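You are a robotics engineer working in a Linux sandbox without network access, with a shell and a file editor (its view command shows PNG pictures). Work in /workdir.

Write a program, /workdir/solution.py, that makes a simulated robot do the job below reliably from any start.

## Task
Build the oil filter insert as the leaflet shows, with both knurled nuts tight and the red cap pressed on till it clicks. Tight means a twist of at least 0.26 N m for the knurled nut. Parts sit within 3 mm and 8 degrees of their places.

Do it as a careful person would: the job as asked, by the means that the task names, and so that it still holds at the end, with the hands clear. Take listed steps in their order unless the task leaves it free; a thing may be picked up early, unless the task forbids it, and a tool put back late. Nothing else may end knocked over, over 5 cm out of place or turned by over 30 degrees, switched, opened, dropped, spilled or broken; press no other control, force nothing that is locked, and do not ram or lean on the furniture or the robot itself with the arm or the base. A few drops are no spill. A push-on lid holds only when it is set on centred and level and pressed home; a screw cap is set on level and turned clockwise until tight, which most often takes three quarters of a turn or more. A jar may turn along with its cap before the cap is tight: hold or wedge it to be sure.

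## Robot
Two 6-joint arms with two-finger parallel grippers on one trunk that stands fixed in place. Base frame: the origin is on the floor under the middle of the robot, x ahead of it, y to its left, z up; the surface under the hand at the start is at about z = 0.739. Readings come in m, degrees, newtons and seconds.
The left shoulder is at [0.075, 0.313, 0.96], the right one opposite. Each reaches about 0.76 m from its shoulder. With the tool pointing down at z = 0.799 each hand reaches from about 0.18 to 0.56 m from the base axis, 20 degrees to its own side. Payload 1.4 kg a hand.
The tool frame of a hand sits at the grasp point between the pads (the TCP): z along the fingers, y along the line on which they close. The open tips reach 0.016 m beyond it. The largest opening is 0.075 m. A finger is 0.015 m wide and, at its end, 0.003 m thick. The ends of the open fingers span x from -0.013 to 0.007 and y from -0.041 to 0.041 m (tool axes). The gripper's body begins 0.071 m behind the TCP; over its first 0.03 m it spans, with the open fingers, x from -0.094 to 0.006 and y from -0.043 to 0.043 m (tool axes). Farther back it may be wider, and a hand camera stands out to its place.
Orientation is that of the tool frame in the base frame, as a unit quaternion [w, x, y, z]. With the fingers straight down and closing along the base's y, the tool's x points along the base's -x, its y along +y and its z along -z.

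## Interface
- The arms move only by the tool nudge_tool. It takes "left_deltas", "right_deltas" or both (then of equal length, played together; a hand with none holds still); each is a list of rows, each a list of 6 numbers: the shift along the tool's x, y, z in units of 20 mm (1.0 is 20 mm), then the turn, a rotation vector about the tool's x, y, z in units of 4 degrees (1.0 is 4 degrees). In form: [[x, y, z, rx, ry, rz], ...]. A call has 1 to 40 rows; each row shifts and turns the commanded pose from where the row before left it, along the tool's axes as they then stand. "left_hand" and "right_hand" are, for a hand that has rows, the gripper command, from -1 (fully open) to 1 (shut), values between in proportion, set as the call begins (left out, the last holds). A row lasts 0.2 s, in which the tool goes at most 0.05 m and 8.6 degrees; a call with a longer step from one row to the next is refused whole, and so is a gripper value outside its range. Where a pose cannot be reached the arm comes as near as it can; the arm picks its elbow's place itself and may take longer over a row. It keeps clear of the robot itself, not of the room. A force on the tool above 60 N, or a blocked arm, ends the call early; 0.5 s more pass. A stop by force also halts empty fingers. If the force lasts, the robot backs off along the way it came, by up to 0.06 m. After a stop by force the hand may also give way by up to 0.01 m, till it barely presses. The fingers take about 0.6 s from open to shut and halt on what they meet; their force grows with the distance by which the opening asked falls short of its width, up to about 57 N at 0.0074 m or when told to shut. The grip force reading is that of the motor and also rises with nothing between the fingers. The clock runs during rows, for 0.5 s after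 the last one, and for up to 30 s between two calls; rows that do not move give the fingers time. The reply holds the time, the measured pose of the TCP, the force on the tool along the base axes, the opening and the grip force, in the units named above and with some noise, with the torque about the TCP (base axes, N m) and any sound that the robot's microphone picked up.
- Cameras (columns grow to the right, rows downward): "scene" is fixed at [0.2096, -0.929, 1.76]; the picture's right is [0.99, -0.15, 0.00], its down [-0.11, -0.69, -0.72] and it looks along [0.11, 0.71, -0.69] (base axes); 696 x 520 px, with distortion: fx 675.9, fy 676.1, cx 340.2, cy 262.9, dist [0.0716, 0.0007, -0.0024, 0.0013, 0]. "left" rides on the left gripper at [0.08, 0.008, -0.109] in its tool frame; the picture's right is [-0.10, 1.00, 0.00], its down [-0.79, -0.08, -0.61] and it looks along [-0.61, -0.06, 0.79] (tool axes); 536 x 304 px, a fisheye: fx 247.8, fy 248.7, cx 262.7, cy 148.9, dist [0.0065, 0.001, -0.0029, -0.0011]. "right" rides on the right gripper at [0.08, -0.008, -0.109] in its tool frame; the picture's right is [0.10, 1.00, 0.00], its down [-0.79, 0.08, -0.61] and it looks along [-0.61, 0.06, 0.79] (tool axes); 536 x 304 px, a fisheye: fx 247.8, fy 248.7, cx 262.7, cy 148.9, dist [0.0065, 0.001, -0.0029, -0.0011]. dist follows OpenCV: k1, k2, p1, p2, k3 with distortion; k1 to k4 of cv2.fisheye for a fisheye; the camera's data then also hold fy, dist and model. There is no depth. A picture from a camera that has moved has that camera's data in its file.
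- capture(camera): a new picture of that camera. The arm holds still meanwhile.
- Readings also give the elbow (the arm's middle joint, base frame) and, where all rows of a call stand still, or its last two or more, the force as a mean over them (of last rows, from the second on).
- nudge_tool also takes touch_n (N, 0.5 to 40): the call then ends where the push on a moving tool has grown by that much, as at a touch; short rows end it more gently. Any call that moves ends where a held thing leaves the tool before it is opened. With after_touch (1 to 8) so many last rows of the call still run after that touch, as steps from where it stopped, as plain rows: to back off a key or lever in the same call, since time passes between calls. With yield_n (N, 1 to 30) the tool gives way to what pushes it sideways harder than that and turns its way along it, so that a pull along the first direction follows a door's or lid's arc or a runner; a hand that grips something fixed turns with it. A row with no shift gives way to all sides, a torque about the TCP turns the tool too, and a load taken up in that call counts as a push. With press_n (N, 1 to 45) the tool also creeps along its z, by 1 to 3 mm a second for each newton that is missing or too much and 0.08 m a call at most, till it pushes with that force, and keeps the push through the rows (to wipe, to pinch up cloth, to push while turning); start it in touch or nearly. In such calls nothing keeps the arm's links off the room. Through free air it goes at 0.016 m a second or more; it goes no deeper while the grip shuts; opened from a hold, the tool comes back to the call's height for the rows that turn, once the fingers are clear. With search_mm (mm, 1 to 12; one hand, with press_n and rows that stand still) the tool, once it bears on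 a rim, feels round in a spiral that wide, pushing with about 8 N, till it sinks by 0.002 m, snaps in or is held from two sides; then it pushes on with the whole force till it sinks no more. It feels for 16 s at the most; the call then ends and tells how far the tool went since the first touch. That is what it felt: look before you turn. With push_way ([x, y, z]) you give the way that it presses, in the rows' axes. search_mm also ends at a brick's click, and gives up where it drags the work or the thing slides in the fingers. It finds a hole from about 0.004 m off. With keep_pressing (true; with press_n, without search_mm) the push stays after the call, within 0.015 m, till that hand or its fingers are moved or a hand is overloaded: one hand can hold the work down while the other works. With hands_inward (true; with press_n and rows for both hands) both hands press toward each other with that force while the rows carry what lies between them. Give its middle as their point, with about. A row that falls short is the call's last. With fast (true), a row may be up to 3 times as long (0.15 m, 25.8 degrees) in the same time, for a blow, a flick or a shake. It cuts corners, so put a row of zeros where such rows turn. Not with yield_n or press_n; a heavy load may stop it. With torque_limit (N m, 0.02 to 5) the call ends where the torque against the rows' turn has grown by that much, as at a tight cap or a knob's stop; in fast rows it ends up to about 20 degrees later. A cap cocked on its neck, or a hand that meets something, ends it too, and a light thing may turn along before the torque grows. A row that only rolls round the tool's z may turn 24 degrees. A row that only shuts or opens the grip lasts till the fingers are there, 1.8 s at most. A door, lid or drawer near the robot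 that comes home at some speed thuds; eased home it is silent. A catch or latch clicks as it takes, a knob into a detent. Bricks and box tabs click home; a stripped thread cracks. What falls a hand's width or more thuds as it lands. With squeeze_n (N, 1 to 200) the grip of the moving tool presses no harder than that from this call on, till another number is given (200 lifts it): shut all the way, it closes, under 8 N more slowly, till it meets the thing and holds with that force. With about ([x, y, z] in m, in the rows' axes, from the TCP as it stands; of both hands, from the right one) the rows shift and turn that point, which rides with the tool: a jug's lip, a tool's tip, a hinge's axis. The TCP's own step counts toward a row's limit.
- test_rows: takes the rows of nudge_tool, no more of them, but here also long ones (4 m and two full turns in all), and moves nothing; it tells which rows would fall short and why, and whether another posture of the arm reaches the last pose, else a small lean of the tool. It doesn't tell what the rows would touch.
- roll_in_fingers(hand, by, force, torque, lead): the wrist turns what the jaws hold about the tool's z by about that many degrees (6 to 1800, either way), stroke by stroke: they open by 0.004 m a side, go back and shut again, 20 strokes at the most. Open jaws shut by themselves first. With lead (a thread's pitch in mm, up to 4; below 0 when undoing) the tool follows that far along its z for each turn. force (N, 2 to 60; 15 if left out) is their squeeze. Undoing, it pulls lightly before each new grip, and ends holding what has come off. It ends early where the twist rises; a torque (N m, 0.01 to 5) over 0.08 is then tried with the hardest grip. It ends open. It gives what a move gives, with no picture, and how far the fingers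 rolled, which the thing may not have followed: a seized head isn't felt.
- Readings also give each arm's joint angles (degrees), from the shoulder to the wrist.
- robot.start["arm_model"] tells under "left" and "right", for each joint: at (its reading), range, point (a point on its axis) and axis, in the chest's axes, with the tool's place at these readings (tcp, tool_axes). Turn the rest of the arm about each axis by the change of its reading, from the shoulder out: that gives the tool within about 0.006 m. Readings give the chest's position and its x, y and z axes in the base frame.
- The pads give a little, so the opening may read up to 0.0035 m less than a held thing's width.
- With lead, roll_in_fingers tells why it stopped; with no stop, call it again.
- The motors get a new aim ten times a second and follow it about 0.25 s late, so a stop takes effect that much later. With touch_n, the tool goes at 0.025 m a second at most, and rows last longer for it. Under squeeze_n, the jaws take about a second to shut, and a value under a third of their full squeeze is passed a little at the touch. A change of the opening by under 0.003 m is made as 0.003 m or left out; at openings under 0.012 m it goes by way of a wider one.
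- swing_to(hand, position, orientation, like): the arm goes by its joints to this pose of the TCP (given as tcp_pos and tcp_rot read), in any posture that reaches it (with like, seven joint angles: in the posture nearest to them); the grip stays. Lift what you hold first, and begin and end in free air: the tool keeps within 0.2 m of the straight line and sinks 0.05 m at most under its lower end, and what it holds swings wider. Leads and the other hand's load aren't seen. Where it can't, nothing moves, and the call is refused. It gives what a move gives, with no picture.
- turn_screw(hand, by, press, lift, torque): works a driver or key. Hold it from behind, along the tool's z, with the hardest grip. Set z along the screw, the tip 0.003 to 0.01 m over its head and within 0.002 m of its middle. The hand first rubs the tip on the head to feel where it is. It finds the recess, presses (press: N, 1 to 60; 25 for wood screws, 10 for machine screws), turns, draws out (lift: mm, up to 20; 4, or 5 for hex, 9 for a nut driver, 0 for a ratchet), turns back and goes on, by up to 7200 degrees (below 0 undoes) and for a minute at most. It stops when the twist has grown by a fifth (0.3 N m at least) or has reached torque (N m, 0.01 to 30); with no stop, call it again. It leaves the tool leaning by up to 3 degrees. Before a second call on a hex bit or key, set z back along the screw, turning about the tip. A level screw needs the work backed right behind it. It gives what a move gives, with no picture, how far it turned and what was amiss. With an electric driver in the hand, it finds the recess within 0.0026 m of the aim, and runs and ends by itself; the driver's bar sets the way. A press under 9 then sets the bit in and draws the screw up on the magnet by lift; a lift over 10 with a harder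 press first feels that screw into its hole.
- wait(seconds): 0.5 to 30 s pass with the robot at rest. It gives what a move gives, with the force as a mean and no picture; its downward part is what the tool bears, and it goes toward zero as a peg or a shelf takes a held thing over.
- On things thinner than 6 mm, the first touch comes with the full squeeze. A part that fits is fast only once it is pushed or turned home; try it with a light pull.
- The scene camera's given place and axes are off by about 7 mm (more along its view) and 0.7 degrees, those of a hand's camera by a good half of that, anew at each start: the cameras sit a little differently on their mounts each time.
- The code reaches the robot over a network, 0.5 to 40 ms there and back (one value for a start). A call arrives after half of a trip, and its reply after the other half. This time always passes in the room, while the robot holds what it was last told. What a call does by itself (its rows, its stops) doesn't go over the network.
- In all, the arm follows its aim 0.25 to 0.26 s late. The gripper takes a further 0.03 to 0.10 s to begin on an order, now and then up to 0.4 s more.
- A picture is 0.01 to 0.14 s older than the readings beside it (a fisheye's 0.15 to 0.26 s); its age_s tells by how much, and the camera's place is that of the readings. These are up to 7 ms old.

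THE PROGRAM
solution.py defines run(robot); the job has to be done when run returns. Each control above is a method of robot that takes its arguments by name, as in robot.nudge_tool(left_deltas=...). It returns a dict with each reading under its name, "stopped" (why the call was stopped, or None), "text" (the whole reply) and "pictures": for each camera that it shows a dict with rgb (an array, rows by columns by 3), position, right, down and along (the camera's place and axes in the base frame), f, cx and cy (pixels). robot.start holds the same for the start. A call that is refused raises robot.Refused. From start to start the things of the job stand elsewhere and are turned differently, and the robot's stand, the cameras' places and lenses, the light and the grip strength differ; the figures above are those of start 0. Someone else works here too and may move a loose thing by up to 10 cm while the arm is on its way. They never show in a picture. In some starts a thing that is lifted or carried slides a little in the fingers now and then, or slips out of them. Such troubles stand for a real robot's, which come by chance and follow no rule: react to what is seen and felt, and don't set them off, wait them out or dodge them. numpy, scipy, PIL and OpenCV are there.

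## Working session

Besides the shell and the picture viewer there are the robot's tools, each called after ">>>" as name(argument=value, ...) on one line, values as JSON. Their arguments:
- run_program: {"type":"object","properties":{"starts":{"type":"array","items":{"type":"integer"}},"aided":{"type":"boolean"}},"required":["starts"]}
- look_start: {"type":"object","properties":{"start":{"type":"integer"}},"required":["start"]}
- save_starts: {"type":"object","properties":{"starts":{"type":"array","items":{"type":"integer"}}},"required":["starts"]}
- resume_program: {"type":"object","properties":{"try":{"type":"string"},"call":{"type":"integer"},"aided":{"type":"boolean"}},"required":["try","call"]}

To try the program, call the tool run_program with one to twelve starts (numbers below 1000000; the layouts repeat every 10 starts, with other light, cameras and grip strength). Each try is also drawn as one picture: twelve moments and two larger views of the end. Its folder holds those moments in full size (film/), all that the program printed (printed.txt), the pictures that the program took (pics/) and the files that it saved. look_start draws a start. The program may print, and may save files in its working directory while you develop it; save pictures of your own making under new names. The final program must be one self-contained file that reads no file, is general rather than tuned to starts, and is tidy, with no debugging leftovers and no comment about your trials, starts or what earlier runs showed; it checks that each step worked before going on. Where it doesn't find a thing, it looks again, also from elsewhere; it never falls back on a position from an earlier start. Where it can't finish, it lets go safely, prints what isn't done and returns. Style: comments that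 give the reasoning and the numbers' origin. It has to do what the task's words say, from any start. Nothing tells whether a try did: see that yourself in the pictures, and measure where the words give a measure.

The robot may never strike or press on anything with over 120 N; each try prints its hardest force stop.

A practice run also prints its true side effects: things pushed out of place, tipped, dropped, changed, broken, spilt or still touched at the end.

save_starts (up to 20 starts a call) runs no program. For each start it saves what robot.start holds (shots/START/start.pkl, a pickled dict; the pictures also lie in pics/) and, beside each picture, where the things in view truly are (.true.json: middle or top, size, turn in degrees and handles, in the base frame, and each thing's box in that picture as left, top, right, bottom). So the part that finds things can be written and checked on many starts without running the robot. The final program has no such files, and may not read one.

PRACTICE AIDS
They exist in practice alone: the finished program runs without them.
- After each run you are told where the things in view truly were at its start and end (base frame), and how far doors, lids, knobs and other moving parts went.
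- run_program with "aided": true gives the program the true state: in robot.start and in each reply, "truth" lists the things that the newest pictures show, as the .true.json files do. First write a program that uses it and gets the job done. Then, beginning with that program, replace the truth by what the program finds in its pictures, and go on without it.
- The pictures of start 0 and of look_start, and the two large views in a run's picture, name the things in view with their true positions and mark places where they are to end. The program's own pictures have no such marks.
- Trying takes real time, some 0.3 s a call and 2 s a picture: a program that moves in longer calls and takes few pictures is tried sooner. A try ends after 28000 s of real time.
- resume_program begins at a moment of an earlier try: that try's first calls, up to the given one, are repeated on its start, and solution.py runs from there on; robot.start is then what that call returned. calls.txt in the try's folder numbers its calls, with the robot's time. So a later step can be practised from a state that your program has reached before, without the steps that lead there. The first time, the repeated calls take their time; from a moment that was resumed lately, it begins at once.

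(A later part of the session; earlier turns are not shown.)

```bash
cd /workdir && cat src/f_arm.py src/g_space.py src/i_plan.py
```

```text
# ---------------------------------------------------------------- one arm

class Arm:
    """Moves one arm in the world. Postures q are joint readings, with the right arm's signs."""
    ROW_SHIFT, ROW_TURN = 28 * MM, 6 * DEG  # well inside a row's limits of 50 mm and 8.6 degrees
    # Friction lets a motor trail its aim by up to SLACK, and its gears let the link trail the
    # motor by up to LASH. Both were measured by moving the joints to and fro.
    SLACK = np.array([0.12, 0.3, 0.2, 0.17, 0.17, 0.15]) * DEG
    LASH = np.array([0.115, 0, 0, 0, 0.07, 0.04]) * DEG
    STIFFNESS = np.array([80, 80, 80, 10, 10, 10])  # N m per radian, from torque against deflection
    REST = 3  # still rows at the end of a move; with fewer the arm is still swinging when read

    def __init__(self, robot, name, world):
        self.robot, self.name, self.side = robot, name, 1 if name == "left" else -1
        self.foot = np.array(robot.start["chest position"]) + [0.06, 0.3 * self.side, 0]
        self.lash, self.opening = np.zeros(6), OPEN
        self.load = 0.0  # the upward force on the held thing that the aim allows for
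        self.read(robot.start)
        self.forget_aim()
        self.first_picture = robot.start["pictures"][name]
        mount = inv(self.read_pose) @ given_pose(self.first_picture)
        self.model = ArmModel(pose(self.foot - world), mount)
        self.held, self.grip = None, None  # the thing in the fingers, and its pose in the tool's frame

    def read(self, reply):
        """Takes in a reply. Joint angles and tool pose are both rounded, so they are merged."""
        self.reply = reply
        self.width = reply[self.name + "_width"]
        w, *xyz = reply[self.name + "_tcp_rot"]
        self.read_pose = pose(reply[self.name + "_tcp_pos"], Rotation.from_quat([*xyz, w]).as_matrix())
        q = np.delete(reply[self.name + "_joint angles"], 2) * DEG
        if self.side > 0:
            q = q * [-1, 1, 1, 1, -1, -1] + [0, 0, 0, 0, np.pi, 0]
        T, points, axes = chain(q)
        J = motion_per_joint(points, axes, T[:3, 3])
        rounding = np.diag(np.r_[[0.1 * MM] * 3, [0.04 * DEG] * 3] ** 2) / (0.035 * DEG) ** 2
        self.motors = q + J.T @ np.linalg.solve(J @ J.T + rounding, offset(self.read_pose, shifted(T, self.foot)))

    @property
    def q(self):
        return self.motors - self.lash

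    @property
    def lead(self):
        return self.slack + self.lash

    @property
    def tool(self):
        return self.model.tool(self.q)

    @property
    def carried(self):
        return self.tool @ self.grip

    def send(self, postures, opening=None, **options):
        """One row for each posture. Returns why the robot stopped early, if it did."""
        if opening is not None:
            self.opening = opening
            options[self.name + "_hand"] = float(np.clip(1 - 2 * opening / OPEN, -1, 1))
        for first in range(0, len(postures), 40):
            part = np.vstack([self.aim, postures[first:first + 40]])
            T = chain(part)[0]
            steps = inv(T[:-1]) @ T[1:]
            rows = np.c_[steps[:, :3, 3] / (20 * MM), rot_log(steps[:, :3, :3]) / (4 * DEG)]
            options[self.name + "_deltas"] = rows.round(5).tolist()
            before = self.motors
            self.read(self.robot.nudge_tool(**options))
            self.take_up(part, before)
            stopped = self.reply["stopped"]
            if stopped:
                self.forget_aim()
            if self.held and self.width < 5 * MM:
                raise Trouble(f"the {self.held.shape.name} slipped out of the fingers")
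            if stopped:
                return stopped
        return None

    def take_up(self, aims, before):
        """Keeps track of slack and lash along a path of aims, which moved the motors from before."""
        path = []
        for aim in aims[1:]:
            self.aim, self.slack = aim, np.clip(self.slack + aim - self.aim, -self.SLACK, self.SLACK)
            path.append(aim - self.slack)
        for step in np.diff([before, *(path - path[-1] + self.motors)], axis=0):
            self.lash = np.clip(self.lash + step, -self.LASH, self.LASH)

    def forget_aim(self):
        """After a stop, the robot aims at where the arm is."""
        self.aim, (self.slack, self.droop) = self.motors, np.zeros((2, 6))

    def strain(self, q):
        """How far the soft joints give way to the load at the posture q."""
        if not self.held:
            return np.zeros(6)
        T, points, axes = self.model.links(q)
        middle = point(T @ self.grip, self.held.shape.height / 2 * EZ)
        return motion_per_joint(points, axes, middle)[2] * self.load / self.STIFFNESS

    @property
    def meant(self):
        """The posture that the aim stands for; droop is by how much the arm misses it."""
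        return self.aim - self.lead - self.strain(self.q)

    @property
    def target(self):
        """Where the tool would be if nothing but the load acted on it."""
        return self.model.tool(self.meant - self.droop)

    def bear(self, load, step=1.0):
        """Takes up a load by step newtons a row, without moving. A load below 0 presses down."""
        rows, unloaded = int(abs(load - self.load) / step) + 2, self.aim - self.strain(self.q)
        self.load = load
        ramp = list(np.linspace(self.aim, unloaded + self.strain(self.q), rows))
        return self.send(ramp[1:] + ramp[-1:] * self.REST)

    def rest(self, rows=1, **options):
        return self.send([self.aim] * rows, **options)

    def rows_to(self, a, b):
        """Postures from a to b that start and end gently."""
        T = chain(np.linspace(a, b, 9))[0]
        steps = inv(T[:-1]) @ T[1:]
        count = 8 * max(norm(steps[:, :3, 3], axis=1).max() / self.ROW_SHIFT,
                        norm(rot_log(steps[:, :3, :3]), axis=1).max() / self.ROW_TURN)
        speed = np.r_[0.3, 0.7, np.ones(int(count)), 0.7, 0.3]
        return list(a + np.outer(np.cumsum(speed) / speed.sum(), b - a))

    def follow(self, corners, **options):
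        """Goes through free air by way of these postures."""
        corners = [self.aim, *(q + self.strain(q) for q in corners)]
        rows = [q for a, b in zip(corners, corners[1:]) for q in self.rows_to(a, b)]
        stopped = self.send(rows + rows[-1:] * self.REST, **options)
        if not stopped and abs(self.q - self.meant).max() > 4 * DEG:
            stopped = "the arm fell short"
            self.forget_aim()
        # The robot's own aim is not told, and rounding lets this copy of it drift.
        self.aim = self.aim + (0.1 if self.held else 0.4) * (self.q - self.meant)
        self.droop = self.meant - self.q
        return stopped

    def line(self, T, start, step):
        """Poses along the straight line from the pose start to T."""
        d = offset(T, start)
        count = int(max(norm(d[:3]) / step, norm(d[3:]) / self.ROW_TURN) + 0.999) or 1
        return [moved(start, d * k / count) for k in range(1, count + 1)]

    def trace(self, poses, **options):
        """Takes the tool through the poses, one a row, with the aim leading by the dead band."""
        q, room = self.model.joints(np.array([self.target, *poses]))
        if room[1:].min() < min(room[0], 0) - 1 * DEG:
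            raise Trouble(f"the {self.name} arm does not reach there")
        rows, lead, most = [], self.lead, self.SLACK + self.LASH
        for posture, step in zip(q[1:], np.diff(q, axis=0)):
            lead = np.clip(lead + 8 * step, -most, most)
            rows.append(self.meant + posture - q[0] + lead + self.strain(posture))
        return self.send(rows + rows[-1:] * self.REST, **options)

    def glide(self, T, step=8 * MM, **options):
        """Goes along a straight line to T, by at most step a row."""
        return self.trace(self.line(T, self.target, step), **options)

    def approach(self, T, legs, back=None):
        """Glides to T through free air. Every call ends half a millimetre off at random, so the
        droop is averaged over stops at these distances (mm) before T; going back would add slack."""
        back = unit(self.target[:3, 3] - T[:3, 3]) if back is None else back
        for count, left in enumerate((*legs, 0)):
            self.glide(shifted(T, back * left * MM))
            self.droop = self.droop + (self.meant - self.q - self.droop) / (1.4 + 0.5 * count)

    def view(self, picture):
        return View(picture, self.model.camera(self.q), hand_blockers(self.width, self.model.mount))

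    def look(self):
        """A new picture. It is a quarter of a second old, so the arm first stands that long."""
        self.read(self.robot.wait(seconds=0.5))
        return self.view(self.robot.capture(camera=self.name)["pictures"][self.name])

    def balls(self, q, width, loaded=True):
        """The hand, the arm's links and the held thing as balls in the world, for each posture."""
        T, points, _ = self.model.links(q)
        own = hand_balls(width)
        if self.held and loaded:
            load = self.held.shape.balls
            own = np.vstack([own, np.c_[apply(self.grip, load[:, :3]), load[:, 3]]])
        centres = np.concatenate([apply(T, own[:, :3]), LINK_BALLS @ points[..., 1:5, :]], -2)
        return centres, np.r_[own[:, 3], [45 * MM] * len(LINK_BALLS)]


# Balls on the links, as blends of shoulder, elbow, wrist and the hand's hub.
LINK_BALLS = np.vstack([np.linspace([0.4, 0.6, 0, 0], [0, 1, 0, 0], 2),
                        np.linspace([0, 0.8, 0.2, 0], [0, 0, 1, 0], 5), [0, 0, 0.5, 0.5]])


# ---------------------------------------------------------------- clearance and routes

def post_gaps(centres, radii, posts):
    """The least gap between each set of balls (sets x balls x 3) and each post, up to 4 cm."""
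    gaps = np.full((len(centres), len(posts)), 40 * MM)
    x, y, z = np.moveaxis(centres.astype(np.float32), -1, 0)
    reach = (radii + 40 * MM).astype(np.float32)
    for k, (px, py, yaw, length, width, radius, top) in enumerate(posts.tolist()):
        size = reach + (radius + np.hypot(length, width))
        i, j = np.nonzero((z - reach < top) & (abs(x - px) < size) & (abs(y - py) < size))
        if len(i):
            dx, dy, up = x[i, j] - px, y[i, j] - py, z[i, j] - top
            u = abs(dx * np.cos(yaw) + dy * np.sin(yaw)) - length
            v = abs(dy * np.cos(yaw) - dx * np.sin(yaw)) - width
            out = corner_gap(u, v) - radius
            np.minimum.at(gaps[:, k], i, corner_gap(out, up) - radii[j])
    return gaps


def corner_gap(u, v):
    return np.hypot(np.maximum(u, 0), np.maximum(v, 0)) + np.minimum(np.maximum(u, v), 0)


class Space:
    """The room that an arm has among the posts and beside the other arm."""
    APART = 30 * MM  # the robot stops short of its own limbs at about half of this

    def __init__(self, arm, posts, other=None, loaded=True):
        self.arm, self.posts, self.other, self.loaded = arm, posts, other, loaded
        self.others = None
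        if other:
            centres, radii = other.balls(other.q, other.width)
            self.others = centres[radii > 7 * MM], radii[radii > 7 * MM] + self.APART

    def beside(self, thing):
        return Space(self.arm, np.vstack([self.posts, thing.shape.posts(thing.T)]), self.other, False)

    def gaps(self, q, width):
        """For each posture: the gap to each post, under the fingers, under the rest, to the other arm."""
        centres, radii = self.arm.balls(q, width, self.loaded)
        under = centres[..., 2] - radii
        fingers = 2 * len(FINGER_BALLS)
        apart = np.full(len(q), 40 * MM)
        if self.others:
            big = radii > 7 * MM
            between = cdist(centres[:, big].reshape(-1, 3), self.others[0]) - self.others[1]
            apart = (between.min(1).reshape(len(q), -1) - radii[big]).min(1)
        return np.c_[post_gaps(centres, radii, self.posts), under[:, :fingers].min(1),
                     under[:, fingers:].min(1), apart]

    def clearance(self, q, width):
        return self.gaps(np.atleast_2d(q), width).min(1)

    def route(self, goal, width, rng):
        """Corner postures of a short clear way to goal, as wide as can be had, or None.

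        Near its two ends the way may be as tight as these ends are."""
        ends = np.array([self.arm.q, goal])
        tight = self.clearance(ends, width) - 2 * MM

        def advance(a, b):
            """How much of the straight leg from a to b is clear (0 to 1)."""
            leg = np.linspace(a, b, int(stride(a, b) / (8 * MM)) + 3)[1:]
            wanted = np.minimum((tight + 0.1 * stride(leg[:, None], ends)).min(1), margin * MM)
            return np.logical_and.accumulate(self.clearance(leg, width) >= wanted).mean()

        for count, margin in ((100, 14), (250, 9), (700, 5)):
            way = joined_trees(ends, self.cloud(ends, count, rng), advance)
            if way:
                return shortened(shortened(way[::-1], advance)[::-1], advance)[1:]
        return None

    def cloud(self, ends, count, rng):
        """Postures straight above and behind the two ends, and count more about the way between."""
        poses = [shifted(T, (up * EZ - back * unit(T[:3, 2] * [1, 1, 0])) * MM)
                 for back, up in grid([0, 30, 90], [170, 100, 45]) for T in self.arm.model.tool(ends)]
        T = self.arm.model.tool(ends[0] + np.outer(rng.uniform(-0.3, 1.3, count).clip(0, 1), ends[1] - ends[0]))
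        size = rng.uniform(0.3, 1, (count, 1))
        shift = rng.uniform([-0.16, -0.1, -0.03], [0.05, 0.1, 0.25], (count, 3)) * size
        swing = Rotation.from_rotvec(rng.normal([0, -0.2, 0], [0.2, 0.3, 0.4], (count, 3)) * size)
        q, room = self.arm.model.joints(np.vstack([poses, pose(T[:, :3, 3] + shift, swing.as_matrix() @ T[:, :3, :3])]))
        return q[room > 1 * DEG]


def stride(a, b):
    """About how far the hand goes between two postures."""
    return norm((a - b) * [0.55, 0.5, 0.45, 0.28, 0.22, 0.14], axis=-1)


def joined_trees(ends, cloud, advance):
    """Grows a tree of clear legs from each end, by turns toward the cloud and toward each other."""
    def grow(tree, target):
        branch = tree[np.argmin(stride(np.array([branch[-1] for branch in tree]), target))]
        share = advance(branch[-1], target)
        if share > 0:
            branch = branch + [branch[-1] + (target - branch[-1]) * (1 if share == 1 else 0.8 * share)]
            tree.append(branch)
        return branch, share == 1

    trees = [[[end]] for end in ends]
    for target, side in itertools.product([ends[1], *cloud], (0, 1)):
        branch, _ = grow(trees[side], target)
        other, met = grow(trees[1 - side], branch[-1])
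        if met:
            return (branch + other[-2::-1])[::1 - 2 * side]
    return None


def shortened(way, advance):
    """The way with each corner put as far along it as a clear leg reaches."""
    marks = [way[0]] + [q for a, b in zip(way, way[1:]) for q in np.linspace(a, b, int(stride(a, b) / 0.06) + 2)[1:]]
    kept = [0]
    while kept[-1] < len(marks) - 1:
        at = kept[-1]
        kept.append(next((k for k in range(len(marks) - 1, at + 1, -1) if advance(marks[at], marks[k]) == 1), at + 1))
    return [marks[k] for k in kept]


# ---------------------------------------------------------------- choosing grasps
# A grasp is given by the height along the part, the lean from its axis, and the spin about it.

LEANS, SPINS = np.arange(0, 66, 5) * DEG, np.arange(48) * 7.5 * DEG
WIDE, NARROW = 6.5 * MM, 4 * MM  # gap between each open finger and the part: on taking, on letting go


def grasp_poses(shape):
    """Tool poses in the part's frame (holds x leans x spins)."""
    poses = []
    for hold in shape.holds:
        # Near its top, a part is taken by the middle of the finger's tip; lower down, by the whole pad.
        ahead = 8 * MM if hold > shape.height - 16 * MM else 2 * MM
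        tip = (16 * MM - ahead) * np.cos(LEANS) + 5 * MM * np.sin(LEANS)
        height = np.maximum(hold, shape.floor + tip + 2.5 * MM)
        poses.append(pose(height[:, None, None] * EZ, attitude(SPINS, LEANS[:, None])) @ pose([MM, 0, -ahead]))
    return np.array(poses)


def discomfort(gaps, room):
    """0 with 6 mm to spare all round and 10 degrees at each joint; about 1 for each that is used up."""
    cost = (np.clip(1 - gaps / (6 * MM), 0, None) ** 2).sum(-1) + np.clip(1 - room / (10 * DEG), 0, None) ** 2
    return np.where((gaps.min(-1) > 0.5 * MM) & (room > 0), cost, np.inf)


def rate_poses(space, tools, rise, opening, leeway=0.0):
    """The cost of each tool pose, from which the tool also has to go straight up by rise."""
    q, room = space.arm.model.joints(tools)
    room = np.minimum(room, space.arm.model.joints(shifted(tools, rise * EZ))[1])
    cost = np.full(room.shape, np.inf)
    if (room > 0).any():
        q = q[room > 0]
        # The wrist is calibrated best about its middle.
        twist = 0.04 * ((q[:, 4] - np.pi / 2) ** 2 + q[:, 5] ** 2)
        cost[room > 0] = discomfort(space.gaps(q, opening) + leeway, room[room > 0]) + twist
    return cost


def rate_grasps(space, thing, gap):
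    """The cost of each grasp on a thing where it is, or where it is to go."""
    shape = thing.shape
    space = space.beside(thing)
    return np.array([rate_poses(space, thing.T @ tools, thing.depth + FREE, shape.width_at(hold) + 2 * gap)
                     for hold, tools in zip(shape.holds, grasp_poses(shape))])


FREE = 8 * MM  # how far above its seat's mouth a part begins and ends its way


def best_grasp(shape, taking, leaving):
    """The cost and the index of the grasp that suits both taking and leaving a part best."""
    alike = round(2 * np.pi / shape.period) if shape.period else len(SPINS)
    leaving = np.tile(leaving.reshape(*leaving.shape[:2], alike, -1).min(2), alike)
    # A steep hand sees the part's foot and hardly sags. A low hold gives that foot a short
    # lever, and leaves a part that slides some length to slide on.
    holds = shape.holds[:, None, None]
    cost = taking + leaving + (LEANS[:, None] - 15 * DEG) ** 2 + 4 * holds + 0.2 * (holds > shape.height - 20 * MM)
    return cost.min(), np.unravel_index(cost.argmin(), cost.shape)


def way_out(space, T, opening):
    """A pose straight behind or above T at which the open fingers are well clear of everything."""
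    start = space.clearance(space.arm.model.joints(T)[0], opening)[0]
    lengths, options = np.arange(5, 101, 5) * MM, []
    for up, back in ((1, 0), (1, 1), (0, 1), (-0.4, 1)):
        poses = shifted(T, lengths[:, None] * unit(up * EZ - back * T[:3, 2]))
        q, room = space.arm.model.joints(poses)
        gaps = space.clearance(q, opening)
        open_way = np.logical_and.accumulate((room > 0) & (gaps > min(start, 4 * MM) - MM))
        merit = np.minimum(gaps, 15 * MM) - 0.1 * abs(lengths - 45 * MM) + 0.01 * np.minimum(room, 5 * DEG)
        options += zip(merit[open_way], poses[open_way])
    if not options:
        raise Trouble("the hand has no way out")
    return max(options, key=lambda option: option[0])[1]
```

```bash
cd /workdir && cat src/h_bench.py src/j_job.py
```

```text
# ---------------------------------------------------------------- the bench as the robot knows it

WORK_AREA = ((-0.25, -0.46), (0.22, 0.495))  # the part of the bench that belongs to this job


class Bench:
    """Both arms, what they have found on the bench, and the ways of looking at it."""
    FIRST_GUESS = np.array([0.53, 0.07, 0.737])  # the middle of the bench's work area, in the robot's frame
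    ABOVE_ALL = 0.2  # the tallest part in its rack is 0.167 high

    def __init__(self, robot):
        self.rng = np.random.default_rng(0)
        self.arms = [Arm(robot, name, self.FIRST_GUESS) for name in ("left", "right")]
        self.things = [Thing(BASE, np.eye(4)), Thing(BASE_FOOT, np.eye(4))]
        self.things += [Thing(ROD, upright([*place, DISC_TOP])) for place in ROD_PLACES]
        self.views = []
        # Until the bench has been looked over, the hands stay above all of it and short of its back.
        self.fences = np.vstack([post((0, 0), 2.0, self.ABOVE_ALL), post((0.6, 0), 0, 0.5, (0.5, 2))])

    def other(self, arm):
        return self.arms[arm is self.arms[0]]

    def posts(self, arm, without=()):
        stand = arm.model.stand
        # The robot's own platform is 0.24 x 0.84 m and ends 0.067 m under the shoulders.
        platform = post(point(stand, [-0.02, -0.3 * arm.side, 0]), 20 * MM, stand[2, 3] - 0.05,
                        (0.12, 0.42), yaw_of(stand))
        return np.vstack([platform, self.fences] + [t.shape.posts(t.T) for t in self.standing(without)])

    def standing(self, without=()):
        return [t for t in self.things if t not in without and all(t is not arm.held for arm in self.arms)]

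    def space(self, arm, without=()):
        return Space(arm, self.posts(arm, without), self.other(arm))

    def go(self, arm, goal, opening=None):
        """Takes the arm to a posture. The fingers change to opening at whichever end has room."""
        space = self.space(arm)
        early = opening if opening and space.clearance(arm.q, opening) > 10 * MM else None
        corners = space.route(goal, early or arm.width, self.rng)
        if corners is None:
            raise Trouble(f"the {arm.name} arm finds no clear way")
        stopped = arm.follow(corners, opening=early)
        if stopped:
            raise Trouble(f"the {arm.name} arm was stopped: {stopped}")
        if opening != early:
            arm.rest(3, opening=opening)

    def outlooks(self, arm, low, high, count=4000):
        """Postures with the tool between the corners low and high, turned in many ways."""
        place = self.rng.uniform(low, high, (count, 3))
        away = place - arm.model.stand[:3, 3]
        swing, lean, roll = self.rng.uniform([-60, 0, -50], [60, 65, 50], (count, 3)).T * DEG
        R = attitude(np.arctan2(away[:, 1], away[:, 0]) + swing, lean) @ turn(2, roll)
        q, room = arm.model.joints(pose(place, R))
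        return q[room > 4 * DEG]

    def roomy(self, arm, q):
        return q[self.space(arm).clearance(q, OPEN) > 20 * MM]

    def in_sight(self, arm, q, points, border=12):
        """Which points the hand's camera would have in its picture at each posture, and from how far."""
        lens = View(arm.first_picture, np.eye(4), hand_blockers(arm.width, arm.model.mount))
        seen = apply(inv(arm.model.camera(q)), points)
        sight = lens.framed(lens.pixels(seen), border)
        sight[sight] = lens.sees(seen[sight])
        return sight, norm(seen, axis=-1)

    def columns(self, without=()):
        """All that can hide something from a camera."""
        for arm in self.arms:
            if arm.held:
                arm.held.T = arm.tool @ arm.grip
        return np.vstack([t.shape.columns(shifted(t.T, -2 * MM * EZ), MM) for t in self.things if t not in without])

    def sight_base(self, arm, view):
        """Improves the arm's model, and with it the view's pose, where the view shows the base."""
        prior, columns = arm.model.base_belief(arm.q), self.columns()
        doubt = np.sqrt(np.diag(np.linalg.inv(prior)))[:3].max()
        start = coarse_base(view, min(3 * doubt + 6 * MM, 0.15)) if doubt > 2 * MM else np.eye(4)
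        fit = Fit([view], lambda v, T: BASE.outline(v, T, carry_columns(T, columns)), np.eye(4), prior, start,
                  (7, 5, 3, 2, 1.5, 1.5) if doubt > 2 * MM else (3, 2, 1.5, 1.5))
        if fit.count < 60 or fit.support < 0.6:
            return False
        arm.model.add_base(arm.q, view.T, fit)
        view.T = arm.model.camera(arm.q)
        return True

    def sight_fingers(self, arm, views):
        """The fingers in the hand's own pictures tell how its camera sits."""
        own = [View(view.picture, arm.model.mount) for view in views]
        outline = lambda view, T: carried(T, finger_outline(arm.width))
        side = np.arange(-12, 13) * MM
        start, _ = best_shift(own[:3], outline, np.eye(4), grid(side, side, side[::2]))
        fit = Fit(own, outline, np.eye(4), belief(6 * MM, 0.6 * DEG), start)
        if fit.support < 0.5:
            raise Trouble(f"the {arm.name} camera does not show the fingers")
        arm.model.add_fingers(arm.model.mount, fit)

    def calibrate(self, arm, wanted=9):
        """Looks at the base from the postures that tell the most about the arm."""
        views = []
        for _ in range(3 * wanted):
            # Until the base has been seen, its place is in doubt by a hand's width.
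            rim = ring(80 * MM, 8, DISC_TOP) * (1 if views else [1.6, 2, 1])
            q = self.outlooks(arm, [-0.3, -0.35, 0.23], [0.06, 0.35, 0.36], 20000)
            eye = arm.model.camera(q)[:, :3, 3] - DISC_TOP * EZ
            q = q[(norm(eye, axis=1) < 0.43) & (eye[:, 2] > 0.58 * norm(eye, axis=1))]
            q = self.roomy(arm, q[np.argsort(-self.in_sight(arm, q, rim)[0].sum(1))[:80]])
            q = q[:50 if views else 1]
            gain = [arm.model.news(posture) - stride(posture, arm.q) for posture in q]
            self.go(arm, q[np.argmax(gain)])
            view = arm.look()
            if self.sight_base(arm, view):
                views.append((arm.q, view))
            if len(views) == wanted:
                break
        else:
            raise Trouble(f"the {arm.name} camera does not find the base")
        self.sight_fingers(arm, [view for _, view in views])
        for q, view in views:
            view.T = arm.model.camera(q)
            self.views.append(view)

    def survey(self, arm, spots, times=2, most=8):
        """Takes pictures until each of the spots has been seen that many times from near by."""
        seen = np.zeros(len(spots))
        for view in self.views:
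            seen += view.sees(spots, self.columns()) & (norm(spots - view.eye, axis=1) < 0.45)
        low, high = spots[:, 1].min() - 0.1, spots[:, 1].max() + 0.1
        q = self.roomy(arm, self.outlooks(arm, [-0.32, low, 0.23], [0.08, high, 0.34]))
        sight, far = self.in_sight(arm, q, spots)
        sight &= (far < 0.45) & (arm.model.camera(q)[:, 2:3, 3] - spots[:, 2] > 0.55 * far)
        eyes = arm.model.camera(q)[:, :3, 3]
        for _ in range(most):
            gain = sight @ np.maximum(times - seen, 0) ** 2
            if gain.max() < 0.02 * len(spots):
                break
            best = np.argmax(gain * (1 - 0.3 * stride(q, arm.q)))
            self.go(arm, q[best])
            view = arm.look()
            self.sight_base(arm, view)
            self.views.append(view)
            seen += sight[best]
            sight[norm(eyes - eyes[best], axis=1) < 60 * MM] = False

    def find(self, shape, views, count=1, zone=WORK_AREA):
        """Adds to the things up to count more of this shape that stand upright in the zone."""
        columns, found = self.columns(), []
        face = shape.edges[abs(shape.edges[:, 2] - shape.face) < MM]
        yaws = np.arange(0, shape.period + 1e-6, 1.25 * MM / norm(face[:, :2], axis=1).max())
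        on_bench = belief([3 * MM, 3 * MM, 0.3 * MM], [1e-4, 1e-4, 3 * DEG if shape.period else 1e-4])
        for T in Chart(views, *zone, shape.face, columns).matches(face, yaws, count + 4, shape.paint):
            near = [view for view in views if norm(view.eye - T[:3, 3]) < 0.48]
            fit = Fit(near, lambda v, T: shape.outline(v, T, columns), T, on_bench, windows=(3, 2, 1.5))
            others = np.vstack([t.shape.posts(t.T) for t in self.standing()])
            free = post_gaps(fit.T[None, None, :3, 3], np.array([shape.radius]), others).min() > -3 * MM
            if len(found) < count and free and fit.support > 0.5 and shape.tint(near, fit.T, columns) > 0.55:
                found.append(Thing(shape, fit.T))
                self.things.append(found[-1])
        return found

    def take_stock(self):
        """Finds the racks with what they hold, the loose parts, and the leaflet behind them."""
        for rack in self.find(RACK, self.views, 2) + self.find(HOLDER, self.views):
            self.things += [Thing(shape, rack.T @ pose(np.array(place) * MM), depth * MM)
                            for shape, place, depth in STOWAGE[rack.shape]]
        for shape, count in ((PLATE, 1), (GEAR, 1), (BUSH, 1), (NUT, 2), (CAP, 1)):
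            self.find(shape, self.views, count)
        # The leaflet is 0.42 m wide and leans back by 25 degrees or more: a flight of steps covers it.
        foot = line_edge(-0.21 * EY, 0.21 * EY, EX)
        T = Chart(self.views, (0.04, -0.45), (0.3, 0.45), 0, self.columns()).matches(
            foot, np.arange(-25, 25, 0.4) * DEG, 1)[0]
        steps = [post(point(T, [0.2 + 0.02 * k, 0, 0]), 0, 0.043 * (k + 1), (0.2, 0.215), yaw_of(T)) for k in range(7)]
        # Left and right of the work area lie the things of other jobs, the taller ones toward the back.
        (_, right), (_, left) = WORK_AREA
        self.fences = np.vstack(steps + [post((x, y), 0, top, (0.25, 0.3))
                                         for y in (right - 0.28, left + 0.31) for x, top in ((0, 0.04), (0.31, 0.15))])

    def stand_aside(self, arm):
        place = arm.model.stand[:3, 3] * [1, 1, 0] + [0.27, 0.17 * arm.side, 0.3]
        goal = arm.model.joints(pose(place, attitude(30 * DEG * arm.side, 25 * DEG)))[0]
        if abs(goal - arm.q).max() > 3 * DEG:
            self.go(arm, goal)

    def get_ready(self):
        for arm in self.arms:
            place = arm.tool[:3, 3]
            arm.glide(pose([*place[:2], max(place[2], 0.26)], attitude(0, 12 * DEG)), 20 * MM, opening=OPEN)
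        for arm in self.arms:
            self.stand_aside(arm)
        for arm in self.arms:
            self.calibrate(arm)
            if arm is self.arms[0]:
                other = self.other(arm)
                other.model.given_stand = pose(point(arm.model.stand, other.foot - arm.foot))
                other.model.solve()
            ys = np.arange(0, 0.5, 0.04) * arm.side
            self.survey(arm, grid(np.arange(-0.24, 0.17, 0.04), ys, [0.015]))
            self.stand_aside(arm)


# ---------------------------------------------------------------- the job

class Job(Bench):
    def clear_way_for(self, arm):
        self.stand_aside(self.other(arm))

    def plan(self, things, seat):
        """The arm, the one of the things and the grasp that serve best for this seat."""
        options = []
        for arm in self.arms:
            leaving = rate_grasps(Space(arm, self.posts(arm)), seat, NARROW)
            for thing in things:
                taking = rate_grasps(Space(arm, self.posts(arm, [thing])), thing, WIDE)
                options.append((*best_grasp(seat.shape, taking, leaving), arm, thing))
        cost, index, arm, thing = min(options, key=lambda option: option[0])
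        if cost == np.inf:
            raise Trouble(f"no hand can bring the {seat.shape.name} to its place")
        return arm, thing, grasp_poses(seat.shape)[index], seat.shape.width_at(seat.shape.holds[index[0]])

    def measure(self, thing, view, spread):
        shape, columns = thing.shape, self.columns([thing])
        outline = lambda v, T: shape.outline(v, T, columns)
        side = np.arange(-8, 8.1, 0.5) * MM
        start, _ = best_shift([view], outline, thing.T, grid(side, side, [0.0]))
        return Fit([view], outline, thing.T, belief([spread, spread, 0.5 * MM], [2e-3, 2e-3, 5 * DEG if shape.period else 1e-4]),
                   start, (3, 2, 1.5, 1.5))

    def take(self, arm, thing, grasp, width):
        opening = width + 2 * WIDE
        self.clear_way_for(arm)
        near = way_out(self.space(arm), thing.T @ grasp, opening)
        self.go(arm, arm.model.joints(near)[0], opening=opening)
        fit = self.measure(thing, arm.look(), 1.2 * MM)
        note('seen', offset(fit.T, thing.T), int(fit.support * 100))
        if fit.support < 0.45:
            raise Trouble(f"the {thing.shape.name} is not where it was")
        thing.T = fit.T
        arm.approach(thing.T @ grasp, (14, 5))
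        note('at', offset(arm.tool, thing.T @ grasp))
        arm.rest(6, opening=0)
        if abs(arm.width + 1.2 * MM - width) > 3 * MM:
            raise Trouble(f"the fingers missed the {thing.shape.name}")
        arm.held, arm.grip = thing, inv(arm.tool) @ thing.T
        arm.grip[1, 3] = 0
        arm.bear(WEIGHTS[thing.shape])
        self.lift(arm, thing.place[2] + thing.depth + FREE)

    def lift(self, arm, level):
        """Raises the held thing straight up to a level, which a picture has to confirm."""
        for _ in range(3):
            arm.glide(shifted(arm.target, (level + 3 * MM - arm.carried[2, 3]) * EZ), 4 * MM)
            before = arm.grip
            fit = self.in_hand(arm, arm.look())
            note('grip', offset(arm.grip, before), int(fit.support * 100))
            if arm.carried[2, 3] > level - 3 * MM:
                return
        raise Trouble(f"the {arm.held.shape.name} does not come free")

    def in_hand(self, arm, view):
        thing, columns = arm.held, self.columns([arm.held])
        pivot = pose(point(inv(arm.grip), [0, 0, 0]))
        outline = lambda v, T: thing.shape.outline(v, T @ inv(pivot), columns)
        prior = belief([MM, 0.7 * MM, MM], np.array([0.7, 2, 0.7]) * DEG, arm.tool[:3, :3])
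        expected = arm.tool @ arm.grip @ pivot
        slid, _ = best_shift([view], outline, expected, np.outer(np.arange(-30, 3.1, 0.5) * MM, expected[:3, 2]))
        fit, other = (Fit([view], outline, T, prior) for T in (expected, slid))
        fit = other if other.support > fit.support + 0.04 else fit
        arm.grip = inv(arm.tool) @ fit.T @ inv(pivot)
        return fit

    def bring(self, arm, seat):
        shape = seat.shape
        spins = np.arange(0, 2 * np.pi - 1e-6, shape.period or 5 * DEG)
        goals = seat.T @ pose(R=turn(2, spins))
        cost = rate_poses(Space(arm, self.posts(arm), loaded=False), goals @ inv(arm.grip), seat.depth + FREE,
                          arm.width + 2 * NARROW, 3 * MM)
        if cost.min() == np.inf:
            raise Trouble(f"the {shape.name} is held so that it cannot be set in")
        goal = goals[cost.argmin()]
        self.go(arm, arm.model.joints(shifted(goal, (seat.depth + FREE + 4 * MM) * EZ) @ inv(arm.grip))[0])
        return goal

    def put(self, arm, seat):
        goal = self.bring(arm, seat)
        for ahead in (0, 0, -2, 2):
            view = arm.look()
            based = self.sight_base(arm, view)
            before = arm.grip
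            fit = self.in_hand(arm, view)
            note('regrip', offset(arm.grip, before), int(fit.support * 100), based)
            # A single picture tells least how far the part's foot is from the camera.
            aim = shifted(goal, ahead * MM * unit(arm.tool[:3, 2] * [1, 1, 0]) + INJECT())
            if self.lower(arm, aim, seat.depth):
                return goal
            arm.glide(shifted(goal, (seat.depth + FREE + 2 * MM) * EZ) @ inv(arm.grip), 4 * MM)
        raise Trouble(f"the {seat.shape.name} does not go in")

    def lower(self, arm, goal, depth):
        """Lets the held thing down to goal, a few millimetres at a time, and tells if it got there."""
        above = lambda height: shifted(goal, height * EZ) @ inv(arm.grip)
        level = lambda: arm.carried[2, 3] - goal[2, 3]
        arm.approach(above(depth + 3 * MM), (7, 4, 2), EZ)
        note('hover', offset(arm.carried, goal))
        weight, push = arm.load, 1.5
        for _ in range(16):
            aimed = max(level() - max(9 * MM, (depth - level()) / 2), -3 * MM)
            arm.trace([above(z) for z in np.linspace(level() - MM, aimed, 7)])
            if level() > max(aimed + 4 * MM, 1.5 * MM):
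                # It has caught. Pushed lightly, it is led round in a spiral till it finds its way.
                caught = level()
                note('caught', offset(arm.carried, goal))
                arm.glide(above(caught - 1.5 * MM))
                arm.bear(weight - push)
                arm.trace(shifted(above(caught - 1.5 * MM), SPIRAL))
                note('spun', offset(arm.carried, goal))
                arm.load = weight
                arm.glide(above(level() - MM), 3 * MM)
                push = 1.5 if level() < caught - 1.5 * MM else 2 * push
                if push > (3 if caught > depth - 2 * MM else 12):
                    return False
            if level() < 1.5 * MM:
                note('home', offset(arm.carried, goal))
                return True
        return False

    def let_go(self, arm, T):
        """The seat takes over the weight first, or the soft wrist would spring up."""
        arm.glide(shifted(arm.target, (arm.tool[2, 3] - arm.target[2, 3]) * EZ))
        arm.bear(-4)
        note('pressed', offset(arm.carried, T))
        arm.bear(0)
        before = arm.tool
        arm.rest(4, opening=arm.width + 2 * NARROW + 2 * MM)
        note('sprang', offset(arm.tool, before))
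        arm.held.T, arm.held = T, None
        self.back_out(arm)

    def back_out(self, arm):
        arm.glide(way_out(self.space(arm), arm.tool, arm.opening))

    def strokes(self, nut):
        """The arm that turns the nut best, its grasp, and the headings at which a stroke starts and ends."""
        order, options = np.argsort(-wrap(SPINS)), []
        for arm in self.arms:
            cost = rate_grasps(Space(arm, self.posts(arm, [nut])), nut, NARROW + MM)[0]
            for lean, grasp, row in zip(LEANS, grasp_poses(NUT)[0, :, 0], cost):
                for fits, run in itertools.groupby(order, lambda k: row[k] < 0.7):
                    run = wrap(SPINS[list(run)])
                    half = min(np.ptp(run) / 2, 66 * DEG)
                    if fits and half > 10 * DEG:
                        options.append((half - 0.4 * lean, arm, grasp, run.mean() + half, run.mean() - half))
        if not options:
            raise Trouble("no hand can turn the nut")
        return max(options, key=lambda option: option[0])[1:]

    def tighten(self, nut):
        nut.T, nut.depth = upright([*nut.place[:2], 147.5 * MM]), 0
        arm, grasp, first, last = self.strokes(nut)
        at = lambda heading: upright(nut.place, heading) @ grasp
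        arc = lambda a, b, step: at(np.linspace(a, b, int(abs(a - b) / step) + 2)[1:])
        twist = lambda: arm.reply[arm.name + "_ft_torque"][2]
        opening = 2 * (NUT.radius + NARROW + MM)
        self.clear_way_for(arm)
        self.go(arm, arm.model.joints(way_out(self.space(arm), at(first), opening))[0], opening)
        arm.approach(at(first), (14, 5))
        say('\n  stroke', arm.name, round(180 - lean_of(grasp) / DEG), round(first / DEG), round(last / DEG), end='')
        turned = 0
        while turned < 11 * 2 * np.pi:
            arm.rest(4, opening=0)
            stopped = arm.trace(arc(first, last, 6 * DEG if turned < 6 * 2 * np.pi else 3 * DEG), torque_limit=0.2)
            heading = yaw_of(arm.tool @ inv(grasp))
            turned += first - heading
            say(' %.2f' % twist(), end='')
            if stopped:
                say('\n  turns %.2f' % (turned / 2 / np.pi), arm.robot.n, stopped, arm.reply.get('heard'))
                for more in np.arange(1, 12) * 1.5 * DEG:
                    arm.trace([at(heading - more)])
                    say(' %.1f/%.2f' % ((heading - yaw_of(arm.tool @ inv(grasp))) / DEG, twist()), arm.reply.get('heard') or '', end='')
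                    if twist() > 0.55:
                        break
                tight = twist() > 0.55
                arm.glide(arm.tool)
                if tight:
                    arm.rest(4, opening=opening)
                    return self.back_out(arm)
            arm.rest(3, opening=opening)
            arm.trace(arc(yaw_of(arm.target @ inv(grasp)), first, 6 * DEG))
            arm.droop = (arm.droop + arm.meant - arm.q) / 2
        raise Trouble("the nut does not get tight")

    def click_on(self, arm):
        for force in range(6, 45, 3):
            arm.bear(-force)
            if arm.reply.get("heard"):
                break
        say(' click', force, arm.reply.get("heard"), arm.reply[arm.name + '_ft_force'], (arm.carried[:3, 3] * 1e3).round(1), end='')
        arm.bear(0, 3)


SPIRAL = np.array([turn(2, 17 * t)[:, 0] * min(t, 8 * (1 - t)) * 6 * MM for t in np.linspace(0, 1, 36)])
```

```bash
cd /workdir && cat dev/common.py dev/main_a.py dev/main_d.py dev/ev.py dev/t28.py dev/show.py; ls runs | tr '\n' ' '; free -m; nproc; df -h /workdir | tail -1
```

```text
import sys,pickle,time,copy; sys.path.insert(0,'/workdir/dev')
import ck
from rec import Rec
np.set_printoptions(precision=1,suppress=True,linewidth=200)
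SC=np.r_[[1e3]*3,[1/DEG]*3]
def restore(robot,path):
    robot=Rec(robot,int(path.split('ck')[-1][:-4]));b=Job.__new__(Job);b.__dict__=ck.load(path,globals(),robot)
    for a in b.arms:
        a.read(robot.start)
        for k in("lash","slack","droop"): a.__dict__.setdefault(k,np.zeros(6))
        a.__dict__.setdefault('load',0.)
    return robot,b
def seat_of(sh,p,z,d): return Thing(sh,upright([*p,z*MM]),d*MM)
LOG=open('log.txt','w')
def say(*a,end='\n'): print(*a,end=end,file=LOG,flush=True)
def note(tag,d,*more): say(' '+tag,','.join('%.1f'%x for x in (d*SC)[:3]),*more,end='')
SHOTS=[]
def record(b):
    look=Arm.look
    def l2(a):
        v=look(a);u=copy.copy(v);u._slopes=None;SHOTS.append(dict(n=a.robot.n,arm=a.name,view=u,T0=v.T,tool=a.tool,width=a.width,things=[(t.shape,next((x.tool@x.grip for x in b.arms if x.held is t),t.T)) for t in b.things],k=b.things.index(a.held) if a.held else None,truth=a.robot.log[-1][3].get('truth')));return v
    Arm.look=l2
def save(robot): ck.dump(dict(shots=SHOTS,log=robot.log),'shots.pkl',globals())
def checkpoint(robot,b):
    d=dict(b.__dict__,views=[]);ck.dump(d,'ck%d.pkl'%robot.n,globals())
def begin(robot):
    if robot.start.get('clock',9)>1: robot,b=restore(robot,'/workdir/runs/'+open('/workdir/tmp/resume.txt').read().strip()+'.pkl');b.quick=True
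    else: robot=Rec(robot);b=Job(robot);b.get_ready();b.take_stock();b.views=[];b.quick=False;checkpoint(robot,b)
    record(b);return robot,b
def INJECT(): return np.zeros(3)
IRNG=np.random.default_rng(1);INJ=[0]
def INJECT():
    if not INJ[0]: return np.zeros(3)
    INJ[0]=0;d=turn(2,IRNG.uniform(0,7))[:,0]*3*MM;note('INJ',np.r_[d,0,0,0]);return d
def run(robot):
    robot=Rec(robot);b=Job(robot);b.get_ready();b.take_stock();ck.dump(b.__dict__,'ck%d.pkl'%robot.n,globals());record(b);done=[]
    try:
      for seat in SEATS:
       for attempt in range(3):
        arm,th,g,w=b.plan([t for t in b.things if t.shape is seat.shape and t not in done],seat)
        say(robot.n,th.shape.name[:5],arm.name[0],'%.0f/%.0f'%(180-lean_of(g)/DEG,g[2,3]*1e3),end='');INJ[0]=th.shape in(CANDLE,TUBE,NUT) and len(done)%2
        try:
            b.take(arm,th,g,w);T=b.put(arm,seat)
            if th.shape is CAP: b.click_on(arm)
            b.let_go(arm,T);done.append(th);arm.look()
            if th.shape is NUT: checkpoint(robot,b);b.tighten(th)
            checkpoint(robot,b);say();break
        except Trouble as e:
            say(' TROUBLE',robot.n,e);checkpoint(robot,b);arm.look()
            if arm.held and arm.width>5*MM or th in done: return
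            arm.held=None;arm.load=0;b.things.remove(th);c=arm.tool[:3,3];arm.glide(shifted(arm.tool,.02*EZ));arm.rest(4,opening=OPEN);b.views=[]
            side=np.arange(-.14,.15,.04);b.survey(arm,grid(c[0]+side,c[1]+side,[.015]),3);b.stand_aside(arm);checkpoint(robot,b)
            say('  truth',[(t['centre'],t.get('tilt')) for t in robot.capture(camera='scene')['truth'] if th.shape.name.split()[-1] in t['name']])
            if not th.shape.face or not b.find(th.shape,b.views,1,(c[:2]-.15,c[:2]+.15)):
                say('  not found')
                if th.shape in(TUBE,PLATE,SHAFT): return
                break
    finally: save(robot)
def cycles(robot,b,arm,th,T,rng,N):
    nom=T@inv(arm.grip);w=arm.width;op=w+10*MM;key=th.shape.name;where=None
    for k in range(N):
        h=k%5 if b.quick else rng.choice([0,1,1,2,2,3,3,4,4]);u,v=turn(2,rng.uniform(0,2*np.pi,2))[:,:,0];off=rng.uniform(0,2)*MM
        along=(.8 if h==0 else 1.5)*DEG
        G=moved(T,np.r_[u*off,np.cross(EZ,v)*along])
        at=lambda z: shifted(G,z*MM*EZ)@inv(arm.grip)
        arm.load=0
        R=[arm.trace([at(6),at(6),at(2),at(-1)])];pos=offset(arm.carried,T)
        if h==1: R+=[arm.rest(5,opening=0,squeeze_n=1)]
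        if h==2: R+=[arm.trace([at(-1),at(-1),at(-1),at(-4),at(-7),at(-9)],opening=0,squeeze_n=1),arm.glide(arm.tool)]
        if h==3: R+=[arm.rest(5,opening=22.2*MM)]
        if h==4: R+=[arm.rest(5,opening=21.8*MM)]
        mid=(arm.width,arm.reply[arm.name+'_finger_force'],(offset(arm.carried,T)*SC).round(1),arm.tool[:3,1]@v)
        R+=[arm.rest(11,opening=op,squeeze_n=200),arm.reply.get('heard')]
        R+=[arm.glide(nom),arm.reply.get('heard')]
        tr=[t for t in robot.capture(camera=arm.name)['truth'] if key in t['name'] and 'holder' not in t['name']]
        if not C0 and tr: C0.append(max(tr,key=lambda t:t['centre'][2])['centre'][:2]-T[:2,3])
        tr=[t for t in tr if C0 and norm(t['centre'][:2]-C0[0]-T[:2,3])<.015]
        try: R+=[arm.rest(4,opening=0)]
        except Trouble: R+=['lost']
        if abs(arm.width-w)>1.5*MM: R+=['width']
        DATA.append(dict(n=robot.n,key=key,seat=T[:3,3],h=h,u=u,off=off,along=along,pos=pos,mid=mid,R=[r for r in R if r],tr=tr,k=k));pickle.dump(DATA,open('data.pkl','wb'))
        if 'width' in R: break
    arm.held=None;arm.load=0;th.T=T;arm.rest(4,opening=op);b.back_out(arm)
DATA=[];C0=[]
def run(robot):
    robot,b=begin(robot);done=[];rng=np.random.default_rng(int(time.time()*1e3))
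    try:
      for seat in SEATS[2:3 if b.quick else 10]:
        try:
            arm,th,g,w=b.plan([t for t in b.things if t.shape is seat.shape and t not in done],seat);done.append(th)
            say(robot.n,th.shape.name[:5],arm.name[0],'%.0f/%.0f'%(180-lean_of(g)/DEG,g[2,3]*1e3),end='')
            b.take(arm,th,g,w);T=b.put(arm,seat)
            if th.shape is BUSH: b.let_go(arm,T)
            else: cycles(robot,b,arm,th,T,rng,10 if b.quick else 20)
            say();checkpoint(robot,b)
        except Trouble as e:
            say(' TROUBLE',robot.n,e);checkpoint(robot,b);arm.look()
            say('  truth',[(t['centre'],t.get('tilt')) for t in robot.capture(camera='scene')['truth'] if th.shape.name.split()[-1] in t['name'] and (t.get('tilt') or th.shape is not CANDLE)])
            arm.held=None;arm.load=0;arm.rest(4,opening=40*MM);arm.glide(shifted(arm.tool,.04*EZ))
    finally: save(robot)
"""ev.py run : odd truth states and stops/sounds through the log"""
from sv import *
import sys
for run in sys.argv[1:]:
    d=ck.load('../runs/%s/shots.pkl'%run,vars(lib));print('==',run);last=set();ln=0
    for n,k,a,r in d['log']:
        if r.get('stopped') and 'torque' not in r['stopped'] or r.get('heard'): print(n,k,r.get('heard'),(r.get('stopped') or '')[:110])
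        if k=='capture' and r.get('truth'):
            odd={(t['name'],*np.round(t['centre'],2).tolist(),t.get('tilt')) for t in r['truth'] if t.get('tilt',0)>=4 and any(w in t['name'] for w in('filter c','distance','bush','shaft','top p','gear','retain','knurl'))}
            if odd-last: print(ln,n,odd-last)
            last|=odd;ln=n
from sv import *
import sys
d=ck.load('../runs/%s/shots.pkl'%sys.argv[1],vars(lib));lo,hi=map(int,sys.argv[2:4])
prev={}
for n,k,a,r in d['log']:
    if k=='capture': continue
    for h in('left','right'):
        q=np.delete(r[h+'_joint angles'],2);p=np.array(r[h+'_tcp_pos'])*1e3
        if lo<=n<=hi and h+'_deltas' in a:
            rows=np.array(a[h+'_deltas']);w,*x=r[h+'_tcp_rot'];R=Rotation.from_quat([*x,w]).as_matrix()
            print(n,h[0],len(rows),'cmd',(R@rows[:,:3].sum(0)*20).round(1),'got',(p-prev[h][0]).round(1),'dq',(q-prev[h][1]).round(1),'F',r[h+'_ft_force'],'w %.1f'%(r[h+'_width']*1e3),r['stopped'] or '')
        prev[h]=p,q
print(prev)
"""show.py run n1 n2 ... : shots with overlays"""
from sv import *
import sys
d=ck.load('../runs/%s/shots.pkl'%sys.argv[1],vars(lib));ims=[];L=[]
print([s['n'] for s in d['shots']])
for s in d['shots']:
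    if str(s['n']) in sys.argv[2:]:
        v=s['view'];v.T=s['T0'];TH=s['things']
        out=[sh.outline(v,T,np.vstack([a.columns(shifted(b,-2*MM*EZ),MM) for a,b in TH if b is not T and not (sh is BASE and a is BASE_FOOT)])) for sh,T in TH]
        im=cv2.resize(((v.picture['rgb'][...,::-1]/255.)**.7*255).astype(np.uint8),None,fx=1.8,fy=1.8,interpolation=cv2.INTER_CUBIC)
        for u in (v.pixels(np.vstack(out)[:,:3])+.5)*1.8-.5: cv2.circle(im,tuple((u*8).round().astype(int).tolist()),5,(0,255,0),-1,cv2.LINE_AA,3)
        ims.append(im);L.append(s['n'])
        if os.environ.get('TR'): print(s['n'],[(t['name'],t['centre'],t.get('yaw'),{k:x for k,x in t.items() if k not in('name','centre','yaw','box','size')}) for t in s['truth'] or [] if any(k in t['name'] for k in os.environ['TR'].split(','))])
if ims: mont(ims,'../tmp/m.png',2,labels=L)
002_start1 003_start0 004_start0 005_start0 005_start1 005_start3 006_start0 007_start0 008_start0 009_start0 009_start1 009_start2 009_start3 009_start4 009_start5 009_start6 009_start7 009_start8 009_start9 010_start0 011_start4 012_start4 013_start4 014_start4 015_start4 016_start4 017_start0 017_start1 017_start2 017_start3 017_start4 017_start5 017_start6 017_start7 017_start8 017_start9 018_start2 019_start2 020_start4 021_start4 022_start10 022_start11 022_start12 022_start13 022_start14 022_start15 022_start16 022_start17 022_start18 022_start19 023_start13 024_start13 025_start13 026_start13 027_start20 027_start21 027_start22 027_start23 027_start24 027_start25 027_start26 027_start27 027_start28 027_start29 028_start24 029_start24 030_start20 030_start21 030_start22 030_start23 030_start24 030_start25 030_start26 030_start27 030_start29 031_start24                total        used        free      shared  buff/cache   available
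Mem:            3984         356        3537          13         325        3627
Swap:              0           0           0
2
/dev/vda        252G  4.4G   77G   6% /
```

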